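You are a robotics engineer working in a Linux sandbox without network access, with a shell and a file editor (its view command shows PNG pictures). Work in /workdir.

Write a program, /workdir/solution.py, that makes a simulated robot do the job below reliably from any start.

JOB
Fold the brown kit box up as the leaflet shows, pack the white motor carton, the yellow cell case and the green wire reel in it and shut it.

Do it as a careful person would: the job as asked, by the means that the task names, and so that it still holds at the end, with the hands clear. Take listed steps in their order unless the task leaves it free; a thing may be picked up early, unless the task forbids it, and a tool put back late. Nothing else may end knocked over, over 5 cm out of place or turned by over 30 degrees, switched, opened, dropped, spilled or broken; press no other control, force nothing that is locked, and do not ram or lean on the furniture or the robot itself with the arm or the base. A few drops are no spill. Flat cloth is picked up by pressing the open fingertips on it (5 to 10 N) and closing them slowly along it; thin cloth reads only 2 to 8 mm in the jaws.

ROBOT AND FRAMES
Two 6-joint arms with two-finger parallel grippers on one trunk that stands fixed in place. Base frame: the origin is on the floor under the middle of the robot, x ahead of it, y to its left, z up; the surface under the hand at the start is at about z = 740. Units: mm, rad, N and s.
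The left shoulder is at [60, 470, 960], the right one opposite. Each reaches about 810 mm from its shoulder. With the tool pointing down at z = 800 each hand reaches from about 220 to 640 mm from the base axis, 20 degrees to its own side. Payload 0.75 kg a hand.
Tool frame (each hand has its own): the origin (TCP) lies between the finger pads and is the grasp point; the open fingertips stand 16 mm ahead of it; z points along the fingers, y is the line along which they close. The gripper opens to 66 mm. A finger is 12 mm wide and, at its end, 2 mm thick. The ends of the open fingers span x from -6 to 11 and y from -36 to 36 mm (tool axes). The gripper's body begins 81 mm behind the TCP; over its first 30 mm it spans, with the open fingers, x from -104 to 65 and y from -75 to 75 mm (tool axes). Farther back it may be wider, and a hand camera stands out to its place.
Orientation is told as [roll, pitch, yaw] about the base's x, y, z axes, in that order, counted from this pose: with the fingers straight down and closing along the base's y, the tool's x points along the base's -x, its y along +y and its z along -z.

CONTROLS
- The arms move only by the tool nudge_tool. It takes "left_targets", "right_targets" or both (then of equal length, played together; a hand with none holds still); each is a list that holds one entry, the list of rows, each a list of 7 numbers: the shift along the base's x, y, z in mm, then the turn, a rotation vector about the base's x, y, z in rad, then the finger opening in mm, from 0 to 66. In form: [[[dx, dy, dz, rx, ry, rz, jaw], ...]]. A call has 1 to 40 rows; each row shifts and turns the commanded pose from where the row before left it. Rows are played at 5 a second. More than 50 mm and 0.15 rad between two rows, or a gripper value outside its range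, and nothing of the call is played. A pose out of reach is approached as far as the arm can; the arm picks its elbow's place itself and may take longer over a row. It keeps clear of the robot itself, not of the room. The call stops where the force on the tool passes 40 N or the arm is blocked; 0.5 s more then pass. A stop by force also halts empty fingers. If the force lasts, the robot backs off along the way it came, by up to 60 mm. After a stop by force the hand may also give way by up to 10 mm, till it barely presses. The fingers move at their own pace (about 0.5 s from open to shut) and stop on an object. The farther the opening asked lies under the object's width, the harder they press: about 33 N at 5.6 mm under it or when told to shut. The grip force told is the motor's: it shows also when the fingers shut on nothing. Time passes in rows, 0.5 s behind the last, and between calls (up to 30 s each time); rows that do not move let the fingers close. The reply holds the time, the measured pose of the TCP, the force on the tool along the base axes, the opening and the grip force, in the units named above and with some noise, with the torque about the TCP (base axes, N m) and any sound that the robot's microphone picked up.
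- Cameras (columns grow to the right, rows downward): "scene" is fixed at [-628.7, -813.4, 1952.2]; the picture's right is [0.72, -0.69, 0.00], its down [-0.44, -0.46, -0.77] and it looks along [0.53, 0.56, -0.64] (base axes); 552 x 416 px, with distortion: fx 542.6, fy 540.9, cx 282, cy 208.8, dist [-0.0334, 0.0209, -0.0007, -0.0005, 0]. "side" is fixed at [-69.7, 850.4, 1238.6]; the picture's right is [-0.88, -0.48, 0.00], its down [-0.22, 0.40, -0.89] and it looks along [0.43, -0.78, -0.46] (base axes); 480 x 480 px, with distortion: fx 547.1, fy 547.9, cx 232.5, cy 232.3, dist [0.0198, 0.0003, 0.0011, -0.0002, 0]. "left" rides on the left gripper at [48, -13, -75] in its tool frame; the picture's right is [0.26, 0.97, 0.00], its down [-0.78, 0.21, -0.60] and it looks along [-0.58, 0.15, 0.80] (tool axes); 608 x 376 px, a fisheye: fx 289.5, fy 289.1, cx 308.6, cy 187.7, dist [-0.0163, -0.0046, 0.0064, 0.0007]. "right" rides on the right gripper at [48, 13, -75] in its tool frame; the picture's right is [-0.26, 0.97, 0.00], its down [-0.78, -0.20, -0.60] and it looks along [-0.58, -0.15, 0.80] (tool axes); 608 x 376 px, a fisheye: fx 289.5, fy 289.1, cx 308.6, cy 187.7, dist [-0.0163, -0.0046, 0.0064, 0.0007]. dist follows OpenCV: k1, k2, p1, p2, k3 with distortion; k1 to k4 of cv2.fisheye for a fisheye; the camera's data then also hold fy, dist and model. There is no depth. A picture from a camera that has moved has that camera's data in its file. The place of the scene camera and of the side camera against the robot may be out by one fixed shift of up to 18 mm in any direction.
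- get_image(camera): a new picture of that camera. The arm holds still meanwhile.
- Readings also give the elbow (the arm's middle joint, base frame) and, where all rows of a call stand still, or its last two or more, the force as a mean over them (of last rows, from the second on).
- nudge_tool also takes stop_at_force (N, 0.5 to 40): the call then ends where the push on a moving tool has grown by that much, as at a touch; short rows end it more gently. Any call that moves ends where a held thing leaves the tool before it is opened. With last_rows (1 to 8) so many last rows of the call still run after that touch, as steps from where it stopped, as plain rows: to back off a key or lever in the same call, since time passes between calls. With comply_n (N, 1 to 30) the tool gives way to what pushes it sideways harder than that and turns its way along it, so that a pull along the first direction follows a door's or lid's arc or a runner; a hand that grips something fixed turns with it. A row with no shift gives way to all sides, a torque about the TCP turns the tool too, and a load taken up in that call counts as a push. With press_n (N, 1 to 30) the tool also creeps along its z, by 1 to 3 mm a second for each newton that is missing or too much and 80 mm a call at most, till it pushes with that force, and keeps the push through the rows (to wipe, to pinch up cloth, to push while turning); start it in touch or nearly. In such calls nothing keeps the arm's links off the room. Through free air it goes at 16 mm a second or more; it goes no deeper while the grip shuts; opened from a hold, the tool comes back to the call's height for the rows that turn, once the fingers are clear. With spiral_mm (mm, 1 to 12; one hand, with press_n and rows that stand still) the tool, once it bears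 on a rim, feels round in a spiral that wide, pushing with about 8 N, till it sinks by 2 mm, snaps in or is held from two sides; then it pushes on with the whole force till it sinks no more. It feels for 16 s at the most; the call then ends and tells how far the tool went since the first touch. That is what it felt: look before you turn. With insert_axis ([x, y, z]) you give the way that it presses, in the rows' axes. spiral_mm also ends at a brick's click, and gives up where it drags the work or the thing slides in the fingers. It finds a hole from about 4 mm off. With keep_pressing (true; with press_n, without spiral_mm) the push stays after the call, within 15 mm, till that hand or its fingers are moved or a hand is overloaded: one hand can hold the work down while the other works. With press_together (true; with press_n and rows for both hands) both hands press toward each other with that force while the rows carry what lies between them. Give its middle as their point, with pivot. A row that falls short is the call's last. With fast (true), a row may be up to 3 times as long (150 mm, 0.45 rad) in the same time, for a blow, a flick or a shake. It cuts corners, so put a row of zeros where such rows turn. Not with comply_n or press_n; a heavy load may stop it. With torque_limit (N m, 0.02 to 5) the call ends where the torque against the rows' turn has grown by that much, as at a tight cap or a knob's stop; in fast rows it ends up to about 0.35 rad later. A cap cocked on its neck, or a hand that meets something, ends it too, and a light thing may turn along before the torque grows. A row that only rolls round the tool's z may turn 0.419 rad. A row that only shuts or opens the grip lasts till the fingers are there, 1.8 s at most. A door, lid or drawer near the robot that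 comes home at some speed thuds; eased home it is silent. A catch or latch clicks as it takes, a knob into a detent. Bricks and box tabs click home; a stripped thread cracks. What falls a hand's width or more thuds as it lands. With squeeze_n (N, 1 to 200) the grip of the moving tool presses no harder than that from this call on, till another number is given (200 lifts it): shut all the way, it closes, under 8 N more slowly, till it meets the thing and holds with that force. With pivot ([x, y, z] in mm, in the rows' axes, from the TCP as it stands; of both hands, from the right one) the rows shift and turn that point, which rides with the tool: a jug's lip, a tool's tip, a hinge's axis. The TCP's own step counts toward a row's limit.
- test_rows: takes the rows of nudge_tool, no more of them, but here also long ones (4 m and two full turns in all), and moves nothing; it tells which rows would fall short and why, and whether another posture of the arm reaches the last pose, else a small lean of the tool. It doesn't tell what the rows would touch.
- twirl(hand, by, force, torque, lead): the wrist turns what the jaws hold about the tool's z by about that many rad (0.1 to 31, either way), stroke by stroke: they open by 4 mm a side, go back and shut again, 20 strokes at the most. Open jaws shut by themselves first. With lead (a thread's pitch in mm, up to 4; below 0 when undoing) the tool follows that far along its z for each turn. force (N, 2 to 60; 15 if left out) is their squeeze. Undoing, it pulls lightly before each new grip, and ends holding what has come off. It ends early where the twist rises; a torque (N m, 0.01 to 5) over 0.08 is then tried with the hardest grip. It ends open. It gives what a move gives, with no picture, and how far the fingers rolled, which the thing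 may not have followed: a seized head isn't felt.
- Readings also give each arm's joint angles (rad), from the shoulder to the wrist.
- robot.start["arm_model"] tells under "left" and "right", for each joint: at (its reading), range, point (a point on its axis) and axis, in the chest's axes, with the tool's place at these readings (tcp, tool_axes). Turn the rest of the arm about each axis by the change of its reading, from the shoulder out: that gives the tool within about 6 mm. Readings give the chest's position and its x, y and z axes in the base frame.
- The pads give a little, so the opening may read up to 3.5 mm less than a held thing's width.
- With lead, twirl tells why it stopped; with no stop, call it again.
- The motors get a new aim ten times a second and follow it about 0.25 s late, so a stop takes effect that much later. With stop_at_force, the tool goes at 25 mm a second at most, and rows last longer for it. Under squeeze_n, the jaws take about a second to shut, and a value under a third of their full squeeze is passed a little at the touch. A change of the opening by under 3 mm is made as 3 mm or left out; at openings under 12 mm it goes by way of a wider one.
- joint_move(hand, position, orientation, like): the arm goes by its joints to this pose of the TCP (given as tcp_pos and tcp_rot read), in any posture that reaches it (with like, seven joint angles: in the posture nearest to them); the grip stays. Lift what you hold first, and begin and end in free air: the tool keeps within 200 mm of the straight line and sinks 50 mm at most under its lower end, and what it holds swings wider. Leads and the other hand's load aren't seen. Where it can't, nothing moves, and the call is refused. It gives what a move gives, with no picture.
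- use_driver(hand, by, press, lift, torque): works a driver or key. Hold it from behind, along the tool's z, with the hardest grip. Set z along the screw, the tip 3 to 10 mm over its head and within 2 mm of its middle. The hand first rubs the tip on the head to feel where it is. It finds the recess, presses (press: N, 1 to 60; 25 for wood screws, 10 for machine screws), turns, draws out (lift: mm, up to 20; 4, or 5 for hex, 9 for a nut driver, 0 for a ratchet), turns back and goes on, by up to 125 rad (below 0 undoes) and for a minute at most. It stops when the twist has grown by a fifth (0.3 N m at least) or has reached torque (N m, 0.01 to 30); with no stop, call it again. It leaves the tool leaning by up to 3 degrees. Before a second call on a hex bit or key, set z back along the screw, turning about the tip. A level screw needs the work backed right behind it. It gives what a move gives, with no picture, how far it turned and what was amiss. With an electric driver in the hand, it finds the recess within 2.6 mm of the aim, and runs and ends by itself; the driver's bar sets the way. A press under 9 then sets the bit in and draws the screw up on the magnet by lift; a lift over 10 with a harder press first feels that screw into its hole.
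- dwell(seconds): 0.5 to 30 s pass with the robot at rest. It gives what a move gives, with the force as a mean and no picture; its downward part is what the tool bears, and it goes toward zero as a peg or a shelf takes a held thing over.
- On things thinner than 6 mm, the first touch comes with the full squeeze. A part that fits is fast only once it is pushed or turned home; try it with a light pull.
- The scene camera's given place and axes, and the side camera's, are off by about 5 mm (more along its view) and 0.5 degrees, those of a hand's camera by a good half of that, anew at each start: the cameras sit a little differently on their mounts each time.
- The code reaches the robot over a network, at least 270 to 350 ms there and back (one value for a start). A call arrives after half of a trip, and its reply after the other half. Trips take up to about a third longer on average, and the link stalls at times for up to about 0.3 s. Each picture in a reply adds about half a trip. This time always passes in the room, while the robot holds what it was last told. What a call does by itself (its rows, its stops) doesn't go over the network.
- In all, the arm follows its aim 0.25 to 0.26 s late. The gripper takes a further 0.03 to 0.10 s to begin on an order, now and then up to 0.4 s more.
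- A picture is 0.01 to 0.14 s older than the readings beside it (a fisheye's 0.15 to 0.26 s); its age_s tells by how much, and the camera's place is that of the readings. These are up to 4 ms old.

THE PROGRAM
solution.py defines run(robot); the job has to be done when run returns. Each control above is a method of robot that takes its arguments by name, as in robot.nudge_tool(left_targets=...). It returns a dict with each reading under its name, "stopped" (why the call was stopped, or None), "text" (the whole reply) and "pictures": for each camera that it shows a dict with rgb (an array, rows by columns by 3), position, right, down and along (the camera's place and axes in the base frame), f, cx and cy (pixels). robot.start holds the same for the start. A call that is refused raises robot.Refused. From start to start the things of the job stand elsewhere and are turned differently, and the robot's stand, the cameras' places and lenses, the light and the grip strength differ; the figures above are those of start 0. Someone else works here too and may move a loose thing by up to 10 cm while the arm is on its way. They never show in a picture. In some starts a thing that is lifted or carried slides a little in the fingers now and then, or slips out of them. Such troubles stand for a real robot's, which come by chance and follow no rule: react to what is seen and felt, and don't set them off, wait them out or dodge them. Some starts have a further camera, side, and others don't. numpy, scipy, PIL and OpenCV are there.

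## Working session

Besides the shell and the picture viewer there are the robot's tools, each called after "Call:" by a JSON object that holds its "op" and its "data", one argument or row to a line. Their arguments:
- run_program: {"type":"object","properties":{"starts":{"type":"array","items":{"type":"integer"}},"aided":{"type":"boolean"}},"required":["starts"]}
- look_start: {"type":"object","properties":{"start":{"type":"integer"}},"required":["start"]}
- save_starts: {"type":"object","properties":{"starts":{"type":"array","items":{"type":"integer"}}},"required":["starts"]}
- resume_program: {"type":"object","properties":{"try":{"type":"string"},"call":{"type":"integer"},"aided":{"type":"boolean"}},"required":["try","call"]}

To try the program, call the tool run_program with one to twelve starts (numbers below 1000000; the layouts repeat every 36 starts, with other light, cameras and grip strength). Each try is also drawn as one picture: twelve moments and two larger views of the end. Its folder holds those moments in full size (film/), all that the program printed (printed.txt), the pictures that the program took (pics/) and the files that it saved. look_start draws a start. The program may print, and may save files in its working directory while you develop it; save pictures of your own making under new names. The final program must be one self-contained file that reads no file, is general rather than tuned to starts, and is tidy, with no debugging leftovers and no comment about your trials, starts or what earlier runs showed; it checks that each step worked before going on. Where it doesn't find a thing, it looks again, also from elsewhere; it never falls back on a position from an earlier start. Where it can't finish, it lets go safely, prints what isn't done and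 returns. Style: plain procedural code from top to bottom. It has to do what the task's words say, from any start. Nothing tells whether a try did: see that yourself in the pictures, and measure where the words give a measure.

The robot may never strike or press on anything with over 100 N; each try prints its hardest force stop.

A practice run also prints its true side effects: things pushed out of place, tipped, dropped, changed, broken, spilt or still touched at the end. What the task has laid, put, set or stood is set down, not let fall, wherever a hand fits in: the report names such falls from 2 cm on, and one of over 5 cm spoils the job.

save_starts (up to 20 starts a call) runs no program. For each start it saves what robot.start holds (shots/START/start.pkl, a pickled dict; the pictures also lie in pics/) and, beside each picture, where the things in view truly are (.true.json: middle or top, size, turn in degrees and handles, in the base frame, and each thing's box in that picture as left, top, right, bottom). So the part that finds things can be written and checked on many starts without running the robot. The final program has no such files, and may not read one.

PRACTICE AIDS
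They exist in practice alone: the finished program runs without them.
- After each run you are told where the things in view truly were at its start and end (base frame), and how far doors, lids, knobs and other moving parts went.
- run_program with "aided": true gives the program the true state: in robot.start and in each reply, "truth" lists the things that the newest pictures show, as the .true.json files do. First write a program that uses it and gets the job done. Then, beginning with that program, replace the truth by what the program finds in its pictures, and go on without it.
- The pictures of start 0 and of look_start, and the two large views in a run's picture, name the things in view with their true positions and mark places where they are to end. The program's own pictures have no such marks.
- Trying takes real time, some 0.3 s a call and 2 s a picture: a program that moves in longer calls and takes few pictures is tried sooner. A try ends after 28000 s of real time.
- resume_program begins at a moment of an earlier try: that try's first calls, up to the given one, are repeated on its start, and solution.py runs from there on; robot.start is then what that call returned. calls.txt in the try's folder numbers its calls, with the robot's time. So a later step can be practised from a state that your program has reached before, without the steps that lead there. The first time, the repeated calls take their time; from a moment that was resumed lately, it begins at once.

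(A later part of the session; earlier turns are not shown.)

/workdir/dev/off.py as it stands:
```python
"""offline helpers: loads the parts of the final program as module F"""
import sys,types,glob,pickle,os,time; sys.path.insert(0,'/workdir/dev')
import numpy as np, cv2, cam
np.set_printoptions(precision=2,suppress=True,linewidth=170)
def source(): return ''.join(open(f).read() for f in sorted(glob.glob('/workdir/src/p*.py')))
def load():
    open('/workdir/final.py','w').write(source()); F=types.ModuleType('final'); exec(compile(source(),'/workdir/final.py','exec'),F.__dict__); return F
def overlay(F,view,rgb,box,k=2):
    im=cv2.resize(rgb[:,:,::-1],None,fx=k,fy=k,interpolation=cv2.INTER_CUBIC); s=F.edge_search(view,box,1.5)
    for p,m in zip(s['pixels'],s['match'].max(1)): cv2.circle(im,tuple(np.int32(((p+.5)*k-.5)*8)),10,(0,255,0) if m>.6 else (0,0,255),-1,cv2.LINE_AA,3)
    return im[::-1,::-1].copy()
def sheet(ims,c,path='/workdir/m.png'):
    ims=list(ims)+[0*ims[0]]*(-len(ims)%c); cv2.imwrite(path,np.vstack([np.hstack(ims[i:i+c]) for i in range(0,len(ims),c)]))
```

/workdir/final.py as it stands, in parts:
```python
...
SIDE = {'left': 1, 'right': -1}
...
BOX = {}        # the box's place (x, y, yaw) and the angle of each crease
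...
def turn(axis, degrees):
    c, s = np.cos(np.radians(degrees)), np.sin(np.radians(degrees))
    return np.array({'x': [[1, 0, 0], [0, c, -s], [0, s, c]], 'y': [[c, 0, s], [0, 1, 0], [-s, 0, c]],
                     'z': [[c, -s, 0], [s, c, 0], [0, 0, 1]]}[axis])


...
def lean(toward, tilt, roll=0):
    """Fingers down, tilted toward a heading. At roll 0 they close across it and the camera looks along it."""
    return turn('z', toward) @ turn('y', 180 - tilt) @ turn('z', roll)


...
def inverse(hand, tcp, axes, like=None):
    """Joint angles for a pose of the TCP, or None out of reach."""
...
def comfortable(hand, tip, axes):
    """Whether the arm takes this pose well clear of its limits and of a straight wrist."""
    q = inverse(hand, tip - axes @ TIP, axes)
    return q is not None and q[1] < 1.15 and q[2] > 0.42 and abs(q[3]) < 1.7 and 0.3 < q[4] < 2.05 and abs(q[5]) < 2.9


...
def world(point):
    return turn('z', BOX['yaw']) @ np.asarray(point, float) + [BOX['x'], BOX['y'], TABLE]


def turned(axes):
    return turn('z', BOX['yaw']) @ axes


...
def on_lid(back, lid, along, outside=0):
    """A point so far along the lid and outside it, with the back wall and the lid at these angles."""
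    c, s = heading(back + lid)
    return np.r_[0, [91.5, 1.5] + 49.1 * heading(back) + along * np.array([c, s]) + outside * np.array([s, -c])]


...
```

```bash
cd /workdir; python - <<'E'
import cv2,glob,numpy as np
best=[]
for f in sorted(glob.glob('runs/121_start68/pics/*_*.png')):
    im=cv2.imread(f)
    if im.shape[1]!=608: continue
    w=((im.min(2)>190)&(im.max(2).astype(int)-im.min(2)<25)).sum()
    best.append((w,f))
best.sort(reverse=True); print(best[:6])
E
```

```text
[(np.int64(50065), 'runs/121_start68/pics/202_left.png'), (np.int64(49285), 'runs/121_start68/pics/375_left.png'), (np.int64(48987), 'runs/121_start68/pics/265_right.png'), (np.int64(47777), 'runs/121_start68/pics/526_right.png'), (np.int64(47188), 'runs/121_start68/pics/376_right.png'), (np.int64(47028), 'runs/121_start68/pics/303_right.png')]
```

```bash
cd /workdir; python - <<'E'
import cv2,glob,numpy as np
best=[]
for f in sorted(glob.glob('runs/121_start6[0-8]/pics/*_*.png')):
    im=cv2.imread(f)
    if im.shape[1]!=608: continue
    w=((im.min(2)>170)&(im[...,2].astype(int)-im[...,0]<22)&(im[...,2].astype(int)-im[...,0]>3)).astype(np.uint8)
    n,l,st,c=cv2.connectedComponentsWithStats(cv2.morphologyEx(w,cv2.MORPH_CLOSE,np.ones((5,5))))
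    e=cv2.Canny(im,120,250)*(cv2.dilate(w,np.ones((5,5)))>0)
    best.append((int((e>0).sum()),f))
best.sort(reverse=True); print(best[:6])
ims=[cv2.resize(cv2.imread(f)[::-1,::-1],None,fx=1.3,fy=1.3,interpolation=cv2.INTER_CUBIC) for _,f in best[:24:6]]
cv2.imwrite('/tmp/v.png',np.vstack([np.hstack(ims[:2]),np.hstack(ims[2:])]))
E
```

```text
[(4928, 'runs/121_start68/pics/695_left.png'), (4917, 'runs/121_start64/pics/679_left.png'), (4853, 'runs/121_start64/pics/724_left.png'), (4834, 'runs/121_start64/pics/701_left.png'), (4822, 'runs/121_start68/pics/672_left.png'), (4801, 'runs/121_start67/pics/015_left.png')]
```

View /tmp/v.png

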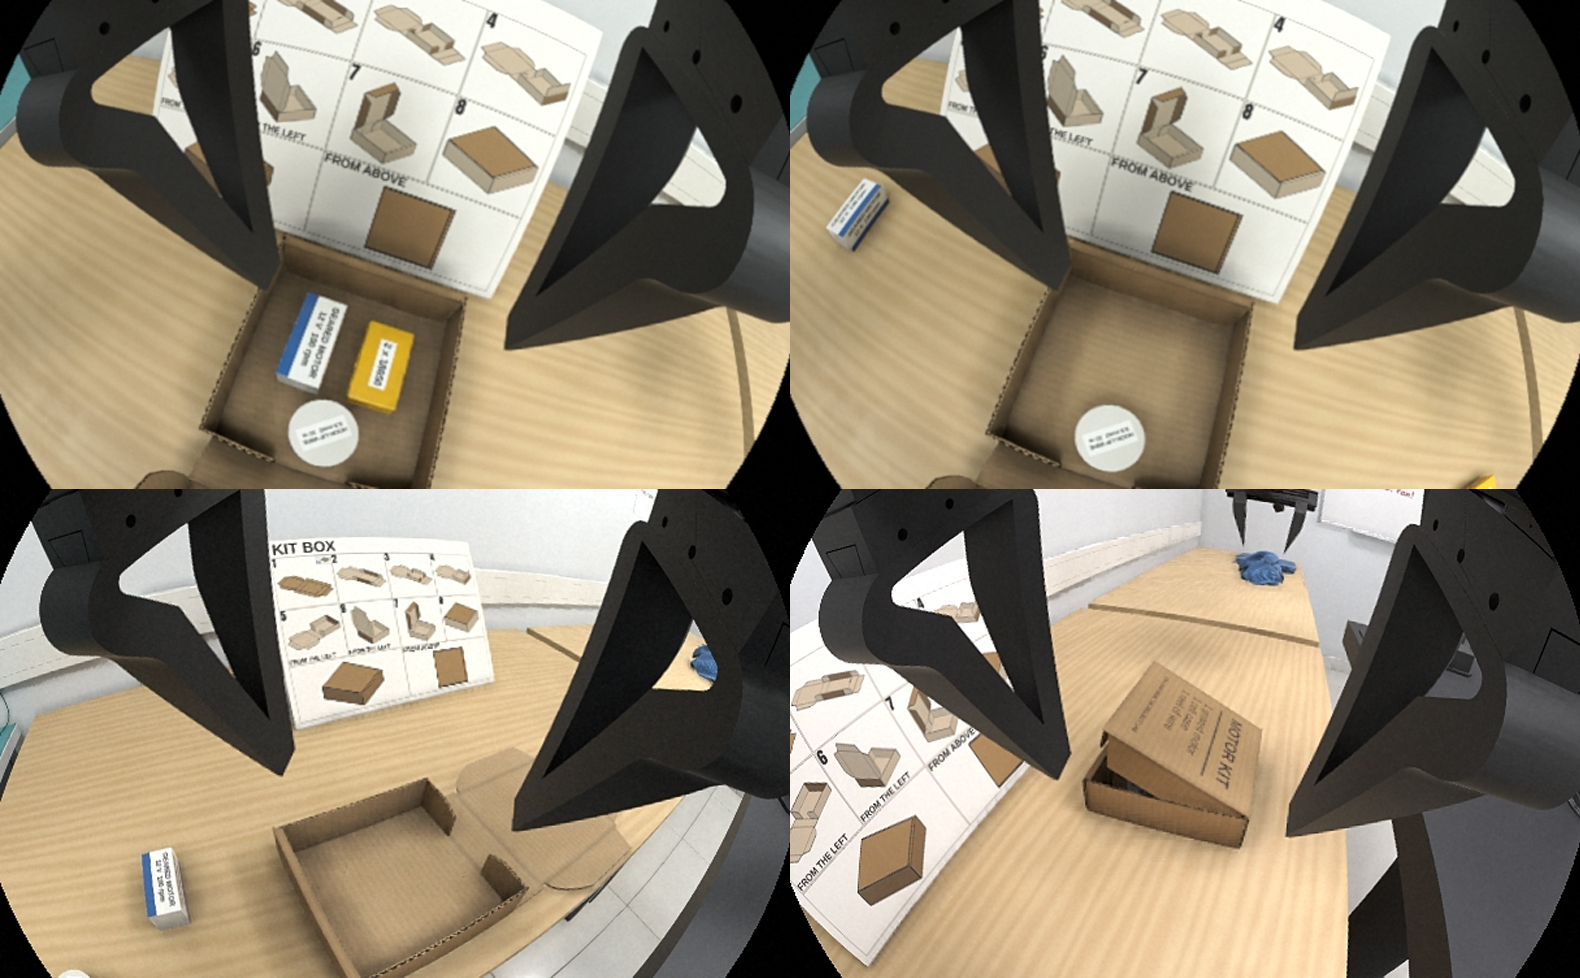

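```bash
cd /workdir/dev; cp ../final.py ../good_121.py; cp -r ../src src_good121; for d in src_ctx12 src_ctx13 src_ctx14 src_ctx15; do echo == $d; ls -la $d | sed -n 4,5p; grep -h '^def ' $d/p6_fold.py $d/p7_pack.py | sed 's/def //;s/(.*//' | tr '\n' ' '; echo; done; sed -n '/^def crease_lid/,/^def run/p' src_ctx13/p8_run.py; sed -n '/^def crease_lid/,/^def run/p' src_ctx14/p8_run.py; ls ../runs | sed 's/_start/ /' | awk '{a[$1]=a[$1]" "$2} END{for(k in a) print k":"a[k]}' | sort | sed -n '75,125p' | tr '\n' ';'
```

```text
== src_ctx12
-rw-r--r--  1 agent agent  6010 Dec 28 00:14 p1_head.py
-rw-r--r--  1 agent agent  7064 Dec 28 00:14 p2_move.py
pose lies_at drag_blank pin start_flap overbend bend_flap fold_ear roll_front on_lid tipped on_front_wall take_front_wall leave_front_wall raise_lid slide_tray spot_item search_item grasp_plan carry in_the_way free_spot clear_the_way unpacked pack lower_lid tuck_flap 
== src_ctx13
-rw-r--r--  1 agent agent  6010 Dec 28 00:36 p1_head.py
-rw-r--r--  1 agent agent  7064 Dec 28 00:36 p2_move.py
pose lies_at drag_blank pin start_flap overbend bend_flap fold_ear roll_front on_lid tipped on_front_wall take_front_wall leave_front_wall raise_lid slide_tray lid_pose on_wing take_wing leave_wing fold_wing spot_item search_item grasp_plan carry in_the_way free_spot clear_the_way unpacked pack lower_lid tuck_flap 
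== src_ctx14
-rw-r--r--  1 agent agent  6010 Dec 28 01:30 p1_head.py
-rw-r--r--  1 agent agent  7064 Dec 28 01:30 p2_move.py
pose lies_at drag_blank pin start_flap overbend bend_flap fold_ear roll_front on_lid tipped on_front_wall take_front_wall leave_front_wall raise_lid slide_tray spot_item search_item grasp_plan carry in_the_way free_spot clear_the_way unpacked pack lower_lid tuck_flap 
== src_ctx15
-rw-r--r--  1 agent agent  6243 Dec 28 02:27 p1_head.py
-rw-r--r--  1 agent agent  7344 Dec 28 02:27 p2_move.py
pose lies_at drag_blank pin start_flap overbend bend_flap fold_ear astride press_tabs roll_front on_lid tipped on_front_wall take_front_wall leave_front_wall raise_lid slide_tray spot_item search_item grasp_plan carry in_the_way free_spot clear_the_way unpacked pack lower_lid tuck_flap press_shut 
def crease_lid():
    for name in ('wing+', 'wing-'):
        fold_flap(LID_WORK, name, 53, 44)
    fold_flap(LID_WORK, 'flap', 91, 84)
    fold(WORK, 'raising the lid', lambda: BOX['back'] > 28, raise_lid, ['back'])
    bring_to(TRAY)


def shut():
    work('lowering the lid', lambda: BOX['back'] > 80 and BOX['lid'] > 60, lambda attempt: lower_lid(), ['back'])
    work('tucking the flap in', lambda: BOX['lid'] > 86, lambda attempt: tuck_flap(), ['back'])


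def run(robot):
def crease_lid():
    for name in ('wing+', 'wing-'):
        fold_flap(LID_WORK, name, 74, 66)
    fold_flap(LID_WORK, 'flap', 91, 84)
    fold(WORK, 'raising the lid', lambda: BOX['back'] > 28, raise_lid, ['back'])
    bring_to(TRAY)


def shut():
    def step(attempt):
        if BOX['back'] > 80 and 60 < BOX['lid'] < 86:
            return tuck_flap()
        if BOX['back'] > 80:
            return BOX.update(back=48, lid=40)
        bring_to(TRAY)
        lower_lid()

    work('shutting the lid', lambda: BOX['back'] > 80 and BOX['lid'] >= 86 and len(unpacked()) == len(ITEMS), step, ['back'], 7)
    travel({'left': post('left')})


def run(robot):
077: 14 8;078: 8;079: 8;080: 8;081: 8;082: 8;083: 14;084: 8;085: 8;086: 8;087: 1 2 3;088: 3;089: 3;090: 3;091: 3;092: 3;093: 0 12 5 7;094: 0 1 2 27 3 30 35 7;095: 0 10 3 4 6 7 8 9;096: 47 48;097: 47;098: 9;099: 13 14 15 16 17 18 19 20 47 5;100: 16;101: 16 19 20 21 22 23 24 25 26 47;102: 16;103: 16;104: 21;105: 21;106: 16 22 27 28 29 30 31 32 33 34 35;107: 28;108: 28;109: 29;111: 28;112: 0 1 2 29 3 31 32 35 4 5;113: 0 1 10 11 12 3 6 7 8 9;114: 6;115: 6;116: 6;117: 6;118: 6;119: 6;120: 13 14 15 16 17 18 19 20 21 22;121: 59 60 61 62 63 64 65 66 67 68;
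```

```bash
cd /workdir/dev; cat harness.py; cat l.sh
```

```text
"""dev wrapper round the final program: logging, truth, resume. MODE: 'truth' replaces what look() finds."""
import sys,pickle,glob,copy,time,traceback; sys.path.insert(0,'/workdir/dev')
import numpy as np, cv2, off, boxm
F=off.load(); H=dict(n=0,rec=[],true=None,items={},pics=0); T0=time.time()
NAMES={'wire reel':'green wire reel','motor carton':'white motor carton','cell case':'yellow cell case'}
OLD={n:n.replace('front ear','fear').replace('back ear','bear') for n in list(F.PANELS)[1:]}
def log(*a):
    with open('log.txt','a') as f: print(*a,file=f)
def f1(v,n=1): return '['+' '.join(f'{a:.{n}f}' for a in v)+']'
def state(): return copy.deepcopy(dict(ARM={h:{k:v for k,v in a.items() if k!='brightest'} for h,a in F.ARM.items()},BOX=F.BOX,ITEM=F.ITEM,mirror=F.LINK['mirror'],true=H['true'],items=H['items'],off=H.get('off'),seen=F.LINK.get('seen')))
def true_box():
    b=H['true']; m=F.LINK['mirror']
    if not b: return None
    sw=lambda n:n if m>0 or n[-1] not in'+-' else n[:-1]+('-' if n[-1]=='+' else '+')
    return dict(x=b['x'],y=b['y']*m,yaw=np.degrees(b['yaw']) if m>0 else 180-np.degrees(b['yaw']),**{n:np.degrees(b.get(OLD[sw(n)],0)) for n in OLD})
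def true_item(n):
    t=H['items'].get(n); m=F.LINK['mirror']; return t and np.array([t['centre'][0],t['centre'][1]*m,t['yaw']*m,t['centre'][2],t['tilt']])
def fresh(n): return OLD[n if F.LINK['mirror']>0 or n[-1] not in'+-' else n[:-1]+('-' if n[-1]=='+' else '+')] in H['fresh']
def take_truth(r):
    if 'truth' in r:
        T={t['name']:t for t in r['truth']}; H['true']=boxm.box_from_truth(T,H['true']); H['T']=T; H.setdefault('fresh',set()).update(k for k,v in boxm.TN.items() if 'brown kit box '+v in T)
        H['items'].update({n:T[m] for n,m in NAMES.items() if m in T})
def where():
    f=[x for x in traceback.extract_stack() if x.filename.endswith('final.py') and x.name not in('call','follow','travel','lift','work','take_picture','both_pictures','<lambda>','<listcomp>','both')]
    return (f[-1].name+':'+str(f[-1].lineno)) if f else '-'
class Proxy:
    def __init__(s,robot): s.r=robot; s.start=robot.start; s.Refused=robot.Refused
    def nudge_tool(s,**kw):
        k=H.get('split'); keys=[a for a in kw if a.endswith('_targets')]; n=len(kw[keys[0]][0])
        if not k or any(x.name in('travel','pin','lift') for x in traceback.extract_stack()[-5:]): return s.one(**kw)
        text=''
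        for i in range(0,n,k):
            r=s.one(**{**kw,**{a:[kw[a][0][i:i+k]] for a in keys}}); text+=r['text']; s.get_image(H.get('cam','scene')); t=true_box(); log('      row',min(i+k,n),f1([t['x'],t['y'],t['yaw']%360]),angles(t))
            if r['stopped']: break
        return {**r,'text':text}
    def one(s,**kw):
        try: r=s.r.nudge_tool(**kw)
        except s.Refused as e: H['n']+=1; log(H['n'],where(),'REFUSED',str(e)[:200]); raise
        H['n']+=1; F.LINK['reply']=r; out=[]; tb=true_box() if 0 else F.BOX; B=F.turn('z',tb.get('yaw',0))
        for h in F.SIDE:
            if F.real(h)+'_targets' in kw:
                p,R=F.tip_pose(h,F.joints(h)); a,Ra=F.aim(h); f=np.array(r[F.real(h)+'_force'])*[1,F.LINK['mirror'],1]
                out.append(f"{h[0]} {f1(F.local(p) if F.BOX else p)} d{f1((p-a)@B)} r{f1(np.degrees(F.rotvec(R@Ra.T))@B)} F{f1(f@B,0)} g{F.gap(h)}")
        extra=[l for l in r['text'].split('\n') if l and not l.startswith(('t:','left_','right_','chest','left joints','right joints','stop'))]
        free=any(x.name=='travel' for x in traceback.extract_stack()[-6:])
        log(H['n'],('go ' if free else '')+where(),' | '.join(out),(r['stopped'] or '')[:90],extra or '')
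        H['rec'].append(dict(kind='move',n=H['n'],free=free,at=where(),r={k:v for k,v in r.items() if k not in('pictures','truth')},hands=[h for h in F.SIDE if F.real(h)+'_targets' in kw],st=state())); return r
    def test_rows(s,**kw):
        r=s.r.test_rows(**kw); H['n']+=1
        if r.get('heard'): log(H['n'],'HEARD in test',r['heard'])
        if 'fall short' in r['text']: log(H['n'],where(),'TEST',r['text'][:300])
        elif not H.get('shown'): H['shown']=1; log('test says',r['text'][:300])
        return r
    def dwell(s,**kw): H['n']+=1; return s.r.dwell(**kw)
    def get_image(s,camera):
        r=s.r.get_image(camera=camera); H['n']+=1; take_truth(r); p=dict(r['pictures'][camera]); p['rgb']=cv2.imencode('.png',p['rgb'])[1]
        H['rec'].append(dict(kind='pic',n=H['n'],cam=camera,at=where(),pic=p,st=state(),box=true_box(),items={n:true_item(n) for n in NAMES})); return r
def angles(b,t=None): return ' '.join(f"{OLD[n]}={b[n]:.0f}"+(f"/{t[n]:.0f}"+'?'*(not fresh(n)) if t else '') for n in OLD if abs(b[n])>3 or t and abs(t[n])>3)
def checkpoint():
    H['rec'].append(dict(kind='mark',n=H['n'],st=state(),bright={h:F.ARM[h]['brightest'] for h in F.SIDE} if not any(x['kind']=='mark' for x in H['rec']) else None,r={k:v for k,v in F.LINK['reply'].items() if k not in('pictures','truth')}))
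def install(mode):
    look0,cal0,solve0,find0=F.look,F.calibrate,F.solve_calibration,F.find_item
    def look(*c):
        before=dict(F.BOX); seen=dict(F.LINK['seen']); H['fresh']=set(); v=look0(*c); t=true_box(); b=F.BOX
        H['rec'].append(dict(kind='look',n=H['n'],before=before,after=dict(b),changed=c,true=t,fresh=[n for n in OLD if fresh(n)],seen=seen))
        if t:
            log(H['n'],'LOOK',c,f1([t['x'],t['y'],t['yaw']%360]),'err',f1([b['x']-t['x'],b['y']-t['y'],F.wrapped(b['yaw']-t['yaw'])]),angles(b,t))
            if 'truth' in mode:
                o=H.get('off',np.zeros(2)); e=np.array([b['x']-t['x'],b['y']-t['y']])-o; b.update({n:t[n] for n in OLD if fresh(n)})
                if np.abs(e).max()>5 or abs(F.wrapped(b['yaw']-t['yaw']))>2: log('   LOOK pose replaced'); b.update(x=t['x']+o[0],y=t['y']+o[1],yaw=t['yaw'])
                F.LINK['seen']=dict(b)
        else: log(H['n'],'LOOK',c,f1([b['x'],b['y'],b['yaw']%360]),angles(b))
        checkpoint(); return v
    def solve(views):
        r=solve0(views); t=true_box(); b=F.BOX
        log(H['n'],'CAL',len(views),' '.join(f'{h[0]}{m:.1f}' for h,m in r),'err',t and f1([b['x']-t['x'],b['y']-t['y'],F.wrapped(b['yaw']-t['yaw'])]))
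        if t: H['off']=np.array([b['x']-t['x'],b['y']-t['y']])
        for h in F.SIDE: c=F.ARM[h]['calibration']; log('   ',h,f1(c[:6]*1000),f1(c[6:9]),f1(c[9:]*1000))
        return r
    def find(view,name,*a):
        p,s=find0(view,name,*a); t=true_item(name)
        if a: log(H['n'],'ITEM',name,f1(p),f'{s:.2f}','true',t is not None and f1(t))
        return p,s
    def glance(h):
        b0=dict(F.BOX)
        try: glance0(h)
        finally:
            t=true_box(); b=F.BOX; o=H.get('off',np.zeros(2))
            log(H['n'],'GLANCE',h,'moved',f1([b[k]-b0[k] for k in('x','y','yaw')]),'err',t and f1([b['x']-t['x']-o[0],b['y']-t['y']-o[1],F.wrapped(b['yaw']-t['yaw'])]))
    glance0=F.glance; F.glance=glance
    F.look,F.solve_calibration,F.find_item=look,solve,find
def go(robot,mode='',run=None,then=None):
    """run: folder number to resume from (at the robot's current call); then: what to do instead of F.run"""
    install(mode); P=Proxy(robot); take_truth(robot.start)
    try:
        if robot.start['t']>0 and run:
            rec=pickle.load(open(glob.glob(f"/workdir/runs/{run[0]}_start{__import__(chr(111)+chr(115)).getcwd().split(chr(116))[-1]}/rec.pkl")[0],'rb')); marks=[x for x in rec if x['kind']=='mark']; x=[x for x in marks if x['n']==run[1]][-1]; st=x['st']
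            F.LINK.update(robot=P,reply=x['r'],heard='',pressed=False,mirror=st['mirror']); F.ARM.update(st['ARM']); F.BOX.update(st['BOX']); F.ITEM.update(st['ITEM']); H.update(n=run[1],true=st['true'],items=st['items'],off=st['off']); F.LINK['seen']=st['seen']
            for h in F.SIDE: F.ARM[h]['brightest']=marks[0]['bright'][h]
            checkpoint(); then()
        elif then: F.LINK.update(robot=P,reply=robot.start,heard='',pressed=False); F.take_over(1); then()
        else: F.run(P)
    except F.Trouble as e: log('TROUBLE',e); print('trouble',e)
    except Exception: log(traceback.format_exc()); raise
    finally: log('wall',round(time.time()-T0),'t',F.LINK['reply']['t']); pickle.dump(H['rec'],open('rec.pkl','wb'))
def T(tag,names=('front','top','inner','front ear+','front ear-'),cam='scene'):
    F.LINK['robot'].get_image(cam); t=true_box(); log('   T',tag,f1([t['x'],t['y'],t['yaw']%360]),' '.join(f'{t[n]:.0f}' for n in names))
def ex(code): F.__dict__.update(T=T,H=H,log=log,checkpoint=checkpoint,f1=f1,true_box=true_box); exec(compile(code,'final.py','exec'),F.__dict__)
# log of a run without free moves: sh dev/l.sh RUN|- [regex] [lo hi]
python - "$@" <<'P'
import sys,glob,re
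d=sorted(glob.glob('/workdir/runs/*'))[-1] if sys.argv[1]=='-' else glob.glob("/workdir/runs/*"+sys.argv[1].replace("/","_start")+("" if "/" in sys.argv[1] else "_*"))[0]
pat=sys.argv[2] if len(sys.argv)>2 else '.'; lo=int(sys.argv[3]) if len(sys.argv)>3 else 0; hi=int(sys.argv[4]) if len(sys.argv)>4 else 99999; print('==',d[14:])
for l in open(d+'/log.txt'):
    w=l.split()
    if not w or not re.search(pat,l) or (w[0].isdigit() and (not lo<=int(w[0])<=hi or (w[1]=='go' and 'go' not in pat and 'stopped' not in l and 'REFUSED' not in l))): continue
    print(re.sub(r'\.0\b','',l.rstrip()).replace('the force on the tool passed its limit','force')[:int(__import__("os").environ.get("W",230))])
P
```

```bash
cd /workdir/dev; sed -n '/^def lid_pose/,$p' src_ctx13/p6_fold.py; for r in 078 079 080 081 082 084 085 086 088 089 090 091 092; do echo "== $r"; sed -n '3,22p' ../runs/${r}_*/solution.py | cut -c1-170 | head -14; cat ../runs/${r}_*/printed.txt | cut -c1-160 | head -4; done 2>&1 | head -150; grep -n -A8 '^ITEMS' ../src/p4_find.py
```

```text
def lid_pose(tip, axes, jaw, push=(0, 0, 0)):
    """A pose given as if the lid lay flat, from the middle of its crease."""
    raised = turn('x', BOX['back'] + BOX['lid'])
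    return pose(on_lid(BOX['back'], BOX['lid'], 0) + raised @ tip, raised @ axes, jaw, raised @ push)


def on_wing(hand, angle, jaw, clear=0, grip=(18, 128), slant=40):
    """The fingers on both faces of the wing on this hand's side, or drawn back clear of it."""
    s = SIDE[hand]
    bent = turn('y', -s * angle)
    axes = bent @ lean(-90 - s * slant, 90, ROLL * s)
    return lid_pose([82 * s, 0, 0] + bent @ [s * grip[0], grip[1], 0] - clear * axes[:, 2], axes, jaw)


def take_wing(hand, angle, **where):
    travel({hand: on_wing(hand, angle, 50, 55, **where)}, 1000)
    follow({hand: [on_wing(hand, angle, jaw, clear, **where)
                   for jaw, clear in ((50, 40), (50, 25), (46, 10), (40, 0), (20, 0), *[(0, 0)] * 4)]}, squeeze_n=200)
    if not 1 < gap(hand) < 8:
        raise Trouble('the wing is not between the fingers')


def leave_wing(hand, angle, **where):
    follow({hand: [on_wing(hand, angle, 24, clear, **where) for clear in (0, 0, 0, 15, 35, 60, 85)]})


def fold_wing(name, peak):
    """One hand holds the tray by its front wall; the other pinches a wing of the raised lid and turns it in."""
    hand, rest = 'left' if name == 'wing+' else 'right', 0.6 * (peak - 12)
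    take_front_wall(OTHER[hand], 30)
    take_wing(hand, BOX[name])
    follow({hand: [on_wing(hand, angle, 0) for angle in np.r_[np.arange(BOX[name], peak, 6), peak, peak]]})
    LINK['robot'].dwell(seconds=2)
    BOX[name] = rest
    follow({hand: [on_wing(hand, angle, 0) for angle in np.linspace(peak, rest, 10)[1:]]})
    leave_wing(hand, rest)
    leave_front_wall(OTHER[hand], 30)

== 078
from harness import F,log,H
def go():
    name='side-'; hand,spot=F.FLAPS[name][::5]
    F.pin(F.OTHER[hand],spot,F.lean(-90*F.SIDE[hand],38,-40*F.SIDE[hand]*(1 if spot[0]>0 else -1)),16)
    H['split']=3; H['cam']='left'
    F.start_flap(name)
def run(robot): harness.go(robot,'truth',('077',102),go)
trouble the side- panel slipped from the fingers
== 079
from harness import F,log,H
def go():
    f0=F.follow
    def follow(paths,**k):
        import traceback
        H['split']=3 if traceback.extract_stack()[-2].name=='roll_front' else None
        return f0(paths,**k)
    F.follow=follow; H['cam']='scene'
    harness.angles=lambda b,t=None:' '.join(f'{n}={b[n]:.1f}' for n in ('front','top','inner','front ear+','front ear-','side+','side-'))
    F.roll_front(0)
def run(robot): harness.go(robot,'truth',('077',220),go)
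trouble stopped in row 3 (left hand): the force on the tool passed its limit at 40 N (the readings are from after the stop); the commanded pose is now the measu
== 080
from harness import F,log,H
def go():
    f0=F.follow
    def follow(paths,**k):
        import traceback
        H['split']=3 if traceback.extract_stack()[-2].name=='roll_front' else None
        return f0(paths,**k)
    F.follow=follow; H['cam']='scene'
    harness.angles=lambda b,t=None:' '.join(f'{b[n]:.0f}' for n in ('front','top','inner','front ear+','front ear-'))
    F.roll_front(0)
def run(robot): harness.go(robot,'truth',('077',220),go)
trouble the top panel slipped from the fingers
== 081
from harness import F,log,H
def go():
    f0=F.follow
    def follow(paths,**k):
        import traceback
        H['split']=3 if traceback.extract_stack()[-2].name=='roll_front' else None
        return f0(paths,**k)
    F.follow=follow; H['cam']='scene'
    harness.angles=lambda b,t=None:' '.join(f'{b[n]:.0f}' for n in ('front','top','inner','front ear+','front ear-'))
    F.roll_front(0)
def run(robot): harness.go(robot,'truth',('077',220),go)
trouble stopped in row 3 (right hand): the force on the tool passed its limit at 40 N (the readings are from after the stop); the commanded pose is now the meas
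== 082
from harness import F,log,H
harness.ex('''
def at(inside, z, tilt, apart, inward=0, up=0, jaw=None):
    rolled = turn('x', tilt)
    half, axes = rolled @ [0, apart / 2, 0], rolled @ lean(180, 3)
    return pose([-45, inside - 91.5, z] - half, axes, apart if jaw is None else jaw, (0, inward, up), TIP + axes.T @ half)
def ridge(z, force=0, y=-86.5):
    axes = lean(225, 37, -90)
    return pose([66, y, z] + 2 * np.sign(axes[2, 1]) * axes[:, 1], axes, 0, (0, 0, -force))
def test():
    pin('right', (0, 25), lean(-90, 35, -90), 14)
    start_flap('inner')
    travel({'left': at(-120, 12, 31, 0)})
    follow({'left': [at(-118, 6, 31, 0), at(-114, 3, 31, 0), at(-109, 2.5, 31, 0)] + [at(*key) for key in between(
== 084
from harness import F,log,H
def go():
    F.bend_flap('side-',F.overbend(89)); F.look('side-')
def run(robot): harness.go(robot,'truth',('077',102),go)
trouble the side- panel slipped from the fingers
== 085
from harness import F,log,H
def go():
    name='side-'; hand,spot=F.FLAPS[name][::5]
    F.pin(F.OTHER[hand],spot,F.lean(-90*F.SIDE[hand],34,-40*F.SIDE[hand]*(1 if spot[0]>0 else -1)),16)
    harness.angles=lambda b,t=None:f"{b[name]:.1f}"
    H['split']=2; H['cam']='left'
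    F.start_flap(name)
def run(robot): harness.go(robot,'truth',('077',102),go)
trouble the side- panel slipped from the fingers
== 086
from harness import F,log,H
def go():
    name='side-'; hand=F.FLAPS[name][0]
    F.pin(F.OTHER[hand],*F.FLAPS[name][5:],17)
    H['split']=2; H['cam']=hand
    F.start_flap(name)
def run(robot): harness.go(robot,'truth',('077',102),go)
== 088
def run(robot): harness.go(robot,'truth',('087',340),lambda: harness.ex('''
H['split']=4
lower_lid()
'''))
== 089
def run(robot): harness.go(robot,'truth',('087',340),lambda: harness.ex('''
H['split']=4
lower_lid()
H['split']=0
look('back')
tuck_flap()
look('back')
'''))
== 090
def run(robot): harness.go(robot,'truth',('087',340),lambda: harness.ex(open('/workdir/dev/x13.py').read()+'''
L0=27
approach()
T('',('back','lid','wing+','wing-'))
H['split']=2
squeeze()
for h in SIDE: take_picture(h)
H['split']=3
down()
H['split']=4
away()
'''))
== 091
def run(robot): harness.go(robot,'truth',('087',340),lambda: harness.ex(open('/workdir/dev/x13.py').read()+'''
L0=27
approach()
T('',('back','lid','wing+','wing-'))
H['split']=2
squeeze()

H['split']=3
down()
H['split']=4
away(); H['split']=0; look('back'); tuck_flap(); look('back')
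'''))
== 092
def run(robot): harness.go(robot,'',('087',217),lambda: harness.ex('''
crease_lid(); pack()
N=('back','lid','wing+','wing-','flap')
T('',N)
H['split']=3
lower_lid()
H['split']=0
look('back'); T('',N)
H['split']=4
tuck_flap()
H['split']=0
look('back')
for i in range(3): LINK['robot'].dwell(seconds=20); T('',N)
'''))
4:ITEMS = {'wire reel': (54, 54, 28), 'motor carton': (78, 36, 30), 'cell case': (74, 42, 22)}
5-
6-
7-def likeness(view, name):
8-    """For each pixel: above zero where it has one of the item's colours, below zero where it is table or card."""
9-    light, warmth, hue = view['light'], view['warmth'], view['hue']
10-    yellow = binary_fill_holes((warmth > 0.25) & (hue < -0.25))     # the cell case with its label
11-    green = (hue < -0.3) & (warmth < -0.3)
12-    blue = (warmth < -0.8) & ~green
```

```bash
cd /workdir/dev
cat > /tmp/k.py <<'E'
import off; F=off.load(); import numpy as np
F.BOX.update(F.TRAY); F.BOX.update(back=40,lid=18)
def P(hand,x,u,n,slant,roll):
    s=F.SIDE[hand]; R=F.turn('x',F.BOX['back']+F.BOX['lid'])
    tip=F.on_lid(F.BOX['back'],F.BOX['lid'],173)+R@[s*x,u,n]; ax=R@F.lean(-90-s*slant,90,roll*s)
    p,a=F.world(tip),F.turned(ax); q=F.inverse(hand,p-a@F.TIP,a)
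    return p.round(),None if q is None else q.round(2),F.comfortable(hand,p,a),a[:,0].round(2)
for roll in (90,-90):
  for slant in (0,20,40,60,75,90):
    for nm,pt in (('flap0',(0,30,-30)),('flap1',(0,-35,0)),('wing0',(110,-50,-30)),('wing1',(45,-50,15))):
        if (nm[0]=='f')==(slant<50) : print(roll,slant,nm,*P('left',*pt,slant,roll))
E
PYTHONPATH=.:$PYTHONPATH python /tmp/k.py; sed -n 1,60p coll.py
```

```text
90 0 flap0 [192.  15. 929.] [ 1.53  0.41  1.49 -0.59  1.27  0.15] True [-0.  1.  0.]
90 0 flap1 [252.  15. 890.] [ 1.4   0.48  1.52 -0.62  1.12  0.1 ] True [-0.  1.  0.]
90 20 flap0 [192.  15. 929.] [ 1.51  0.2   1.85 -0.73  0.79  0.28] True [ 0.18  0.94 -0.29]
90 20 flap1 [252.  15. 890.] [ 1.36  0.29  1.87 -0.78  0.63  0.25] True [ 0.18  0.94 -0.29]
90 40 flap0 [192.  15. 929.] [ 1.44  0.08  2.15 -1.29  0.34  0.79] True [ 0.34  0.77 -0.55]
90 40 flap1 [252.  15. 890.] [ 1.26  0.21  2.14 -1.83  0.2   1.23] False [ 0.34  0.77 -0.55]
90 60 wing0 [234. 125. 861.] [0.94 0.19 2.68 2.75 0.87 2.63] False [ 0.46  0.5  -0.73]
90 60 wing1 [272.  60. 885.] [0.97 0.22 2.4  2.68 0.65 2.76] False [ 0.46  0.5  -0.73]
90 75 wing0 [234. 125. 861.] [0.77 0.41 2.65 2.46 1.29 2.62] False [ 0.51  0.26 -0.82]
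90 75 wing1 [272.  60. 885.] [0.84 0.38 2.4  2.47 1.06 2.79] False [ 0.51  0.26 -0.82]
90 90 wing0 [234. 125. 861.] [0.64 0.64 2.54 2.21 1.6  2.55] False [ 0.53  0.   -0.85]
90 90 wing1 [272.  60. 885.] [0.74 0.58 2.32 2.3  1.41 2.77] False [ 0.53  0.   -0.85]
-90 0 flap0 [192.  15. 929.] [ 1.53  0.39  1.53 -0.59  1.26 -2.98] False [-0. -1. -0.]
-90 0 flap1 [252.  15. 890.] [ 1.4   0.46  1.55 -0.62  1.11 -3.03] False [-0. -1. -0.]
-90 20 flap0 [192.  15. 929.] [ 1.5   0.19  1.88 -0.74  0.78 -2.85] True [-0.18 -0.94  0.29]
-90 20 flap1 [252.  15. 890.] [ 1.35  0.28  1.89 -0.79  0.61 -2.88] True [-0.18 -0.94  0.29]
-90 40 flap0 [192.  15. 929.] [ 1.43  0.08  2.17 -1.33  0.32 -2.31] True [-0.34 -0.77  0.55]
-90 40 flap1 [252.  15. 890.] [ 1.25  0.21  2.15 -1.92  0.19 -1.83] False [-0.34 -0.77  0.55]
-90 60 wing0 [234. 125. 861.] [ 0.92  0.21  2.68  2.73  0.9  -0.51] False [-0.46 -0.5   0.73]
-90 60 wing1 [272.  60. 885.] [ 0.96  0.23  2.41  2.67  0.67 -0.38] False [-0.46 -0.5   0.73]
-90 75 wing0 [234. 125. 861.] [ 0.75  0.44  2.64  2.45  1.3  -0.54] False [-0.51 -0.26  0.82]
-90 75 wing1 [272.  60. 885.] [ 0.83  0.4   2.4   2.46  1.07 -0.36] False [-0.51 -0.26  0.82]
-90 90 wing0 [234. 125. 861.] [ 0.63  0.67  2.52  2.2   1.6  -0.6 ] False [-0.53 -0.    0.85]
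-90 90 wing1 [272.  60. 885.] [ 0.74  0.6   2.31  2.29  1.41 -0.38] False [-0.53 -0.    0.85]
from boxm import *
def _box(lo,hi,ds=12):
    g=[np.linspace(a,b,max(2,int((b-a)/ds)+2)) for a,b in zip(lo,hi)]; P=np.stack(np.meshgrid(*g,indexing='ij'),-1).reshape(-1,3)
    return P[((P==lo)|(P==hi)).any(1)]
def _finger():
    out=[]
    for z in list(np.arange(16,-20,-3.))+list(np.arange(-20,-80,-6.)):
        x0=np.interp(-z,[-16,55,62,80],[-2,-31,-24,-24]); x1=np.interp(-z,[-16,25,45,58,64,80],[8,19,26,26,18,18]); y0=np.interp(-z,[-16,5,70],[0,0,6]); y1=np.interp(-z,[-16,30,45,80],[2,23,27,28])
        for x in np.linspace(x0,x1,4): out+=[(x,y0,z),(x,y1,z)]
        out+=[(x0,(y0+y1)/2,z),(x1,(y0+y1)/2,z)]
    return np.array(out)
FING=_finger()
BODY={'rail':_box([-42,-77,-108],[-5,77,-74]),'body':_box([-42,-22,-140],[26,22,-81]),'d405':np.r_[_box([-106,-24,-140],[-62,24,-88]),_box([-120,-24,-140],[-100,24,-110])],'wrist':_box([-35,-35,-225],[35,35,-140],20)}
def parts(h,p,R,jaw):
    """p: TCP"""
    d=dict(BODY); d['eye']=_box([24,13*SGN[h]-12,-97],[64,13*SGN[h]+12,-73]); d['f+']=FING+[0,jaw/2,0]; d['f-']=FING*[1,-1,1]-[0,jaw/2,0]
    return {k:v@R.T+p for k,v in d.items()}
from scipy.spatial import cKDTree
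def handgap(a,b):
    A=np.concatenate(list(a.values())); na=np.concatenate([[k]*len(v) for k,v in a.items()]); B=np.concatenate(list(b.values())); nb=np.concatenate([[k]*len(v) for k,v in b.items()])
    d,j=cKDTree(B).query(A); i=d.argmin(); return d[i],na[i],nb[j[i]]
```

```bash
cd /workdir/dev; cat > /tmp/k.py <<'E'
import pickle,numpy as np
rec=pickle.load(open('../runs/120_start13/rec.pkl','rb'))
for x in rec:
    if x['kind']=='move' and any(k in x['at'] for k in('lower_lid','fork','raise_lid','tuck','slide_tray')):
        r=x['r']; print(x['n'],x['at'],x['free'],np.delete(r['left_joint angles'],2),np.delete(r['right_joint angles'],2),r['left_tcp_pos'])
E
python /tmp/k.py; W=200 sh l.sh 120/13 "LOOK" 380 900; ls ../runs/120_start13/film
```

```text
559 raise_lid:1148 False [0.67  0.454 2.044 0.616 0.456 0.161] [ 0.365  0.052  1.646  0.337  1.304 -1.183] [353.8, 172.0, 777.2]
561 raise_lid:1149 True [0.668 0.45  2.049 0.625 0.454 0.157] [ 0.187  0.33   2.173  1.339  0.714 -0.548] [353.6, 172.5, 777.7]
563 raise_lid:1152 False [ 0.829  0.552  1.778 -0.106  0.801  0.941] [0.909 0.749 1.004 0.347 0.805 1.1  ] [361.0, 164.4, 779.0]
565 raise_lid:1154 False [ 0.833  0.553  1.775 -0.108  0.803  0.937] [0.431 0.204 1.981 0.906 0.663 0.143] [360.4, 162.6, 779.0]
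567 raise_lid:1155 False [ 0.833  0.553  1.773 -0.108  0.803  0.937] [0.428 0.099 1.897 0.763 0.792 0.339] [360.6, 162.2, 779.1]
583 slide_tray:1167 False [ 0.572  1.045  0.866  0.414  1.049 -1.152] [ 0.363  0.063  1.649  0.342  1.299 -1.182] [538.2, 79.4, 776.4]
659 lower_lid:1337 True [ 0.618  0.293  2.576  1.95   0.997 -1.339] [ 0.367  0.045  1.66   0.337  1.302 -1.185] [224.9, 161.4, 853.2]
661 lower_lid:1337 True [ 0.62   0.295  2.574  1.951  0.998 -1.34 ] [ 0.7    0.321  2.492  2.053  0.906 -1.253] [225.5, 160.7, 853.7]
663 lower_lid:1338 False [ 0.7    0.333  2.026  1.335  0.316 -0.625] [ 0.754  0.391  1.92   1.243  0.253 -0.398] [395.0, 108.7, 866.1]
665 lower_lid:1339 False [ 0.749  0.372  1.962  1.248  0.286 -0.499] [ 0.799  0.433  1.845  1.122  0.236 -0.234] [395.5, 85.9, 865.4]
667 lower_lid:1340 False [0.586 0.625 1.571 0.859 0.848 0.106] [0.642 0.686 1.443 0.878 0.812 0.237] [427.6, 89.2, 836.6]
669 lower_lid:1342 False [ 0.428  0.698  1.34   0.796  1.269 -0.162] [ 0.482  0.766  1.21   0.852  1.229 -0.054] [458.0, 138.9, 870.8]
679 tuck_flap:1357 True [ 0.524  0.763  1.129  0.74   1.012 -1.349] [ 0.365  0.059  1.655  0.342  1.297 -1.185] [519.2, 73.5, 889.2]
681 tuck_flap:1358 False [ 0.534  0.869  1.227  0.838  0.859 -1.536] [ 0.365  0.059  1.653  0.342  1.297 -1.187] [510.1, 73.4, 805.1]
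683 tuck_flap:1363 False [ 0.52   0.784  1.124  0.749  0.995 -1.372] [ 0.365  0.061  1.653  0.342  1.299 -1.187] [523.6, 73.6, 879.4]
== 120_start13
382 LOOK () [400.5 172.7 180.4] err [4.8 -6.1 -1.2] front=92/89 top=88/92 inner=92/87 side+=93/91 fear+=91/90 bear+=89/88 side-=93/92 fear-=90/90 bear-=88/88
407 LOOK ('wing+',) [401.7 172.8 180.8] err [4.9 -7 -1.3] front=92/89 top=88/92 inner=92/87 side+=93/91 fear+=91/90 bear+=89/88 wing+=6/0 side-=93/92 fear-=90/90 bear-=88/88
419 LOOK () [418.5 175.1 180.9] err [4.6 -6.6 -1.2] front=92/89 top=88/92 inner=92/87 side+=93/91 fear+=91/90 bear+=89/88 wing+=6/0? side-=93/92 fear-=90/90 bear-=88/88
451 LOOK ('wing+',) [416.9 175.9 181.7] err [5.1 -7 -1.2] front=92/89 top=88/92 inner=92/87 side+=93/91 fear+=91/90 bear+=89/88 wing+=77/76 side-=93/92 fear-=90/90 bear-=88/88
463 LOOK () [399.7 175.3 181.1] err [5.2 -6.2 -1.2] front=92/89 top=88/92 inner=92/87 side+=93/91 fear+=91/90 bear+=89/88 wing+=77/76 side-=93/92 fear-=90/90 bear-=88/88
495 LOOK ('wing-',) [401.5 172.8 180.3] err [5.2 -6.8 -1.2] front=92/89 top=88/92 inner=92/87 side+=93/91 fear+=91/90 bear+=89/87 wing+=77/76 side-=93/91 fear-=90/90 bear-=88/88 wing-=75/75
529 LOOK ('flap',) [402.1 172.3 180.6] err [5.1 -6.5 -1.3] front=92/89 top=88/92 inner=92/88 flap=95/97 side+=93/91 fear+=91/90 bear+=89/87 wing+=77/76 side-=93/91 fear-=90/90 bear-=88/88 wing-=75/75
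541 LOOK () [409 80.4 181.2] err [3.2 -6.1 -1] front=92/89 top=88/92 inner=92/88 flap=95/97 side+=93/91 fear+=91/90 bear+=89/87? wing+=77/76 side-=93/91 fear-=90/90 bear-=88/88? wing-=75/75
553 LOOK () [406.5 69.1 181.4] err [2.9 -5.9 -1] front=92/89 top=88/92 inner=92/88 flap=95/97 side+=93/91 fear+=91/90 bear+=89/87? wing+=77/76 side-=93/91 fear-=90/90 bear-=88/88? wing-=75/75
577 LOOK ('back',) [410 71 182.5] err [2.6 -7.5 -1] front=92/89 top=88/88 inner=92/91 back=38/39 lid=17/16 flap=95/97 side+=93/91 fear+=91/90 bear+=89/88 wing+=75/75 side-=93/91 fear-=90/90 bear-=88/8
589 LOOK () [453.1 22.8 91.4] err [-0 -6.6 -0.8] front=92/89? top=88/86 inner=92/91? back=38/39? lid=17/16 flap=95/97 side+=93/91 fear+=91/90 bear+=89/88 wing+=75/75 side-=93/91 fear-=90/90 bear-=88/8
608 LOOK () [453.1 22.6 91.4] err [-0.1 -6.7 -1] front=92/89? top=88/86 inner=92/91? back=38/38? lid=17/16 flap=95/97 side+=93/91 fear+=91/90 bear+=89/88 wing+=75/75 side-=93/91 fear-=90/90 bear-=88/8
630 LOOK () [453.1 22.5 91.5] err [-0.1 -6.3 -1] front=92/89? top=88/86 inner=92/94? back=38/38? lid=17/16 flap=95/97 side+=93/91 fear+=91/90 bear+=89/88 wing+=75/75 side-=93/91 fear-=90/90 bear-=88/8
652 LOOK () [453.1 22.6 91.4] err [-0.2 -6.9 -1] front=92/89? top=88/86 inner=92/94? back=38/38? lid=17/16 flap=95/97 side+=93/91 fear+=91/90 bear+=89/88 wing+=75/75 side-=93/91 fear-=90/90 bear-=88/8
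677 LOOK ('back',) [456.6 22.5 91.7] err [2.7 -7.1 -0.9] front=92/89? top=88/86? inner=92/94? back=89/90 lid=71/68 flap=95/97 side+=93/91 fear+=91/90 bear+=89/90 wing+=91/89 side-=93/91 fear-=90/90 be
691 LOOK ('back',) [456.5 22.6 91.6] err [0.2 -7.2 -0.8] front=92/89? top=88/86 inner=92/94? back=92/90 lid=89/91 flap=95/97? side+=93/91 fear+=91/90 bear+=89/90 wing+=89/88 side-=93/91 fear-=90/90 be
711 LOOK ('back',) [456.7 22.7 91.6] err [-0.2 -7.2 -0.8] front=92/89? top=88/86 inner=92/94? back=92/89 lid=89/92 flap=95/97? side+=93/91 fear+=91/90 bear+=89/90 wing+=88/88 side-=93/91 fear-=90/90 b
00_0s.png
01_51s.png
02_92s.png
03_161s.png
04_223s.png
05_316s.png
06_444s.png
07_621s.png
08_855s.png
09_1011s.png
10_1180s.png
11_1329s.png
```

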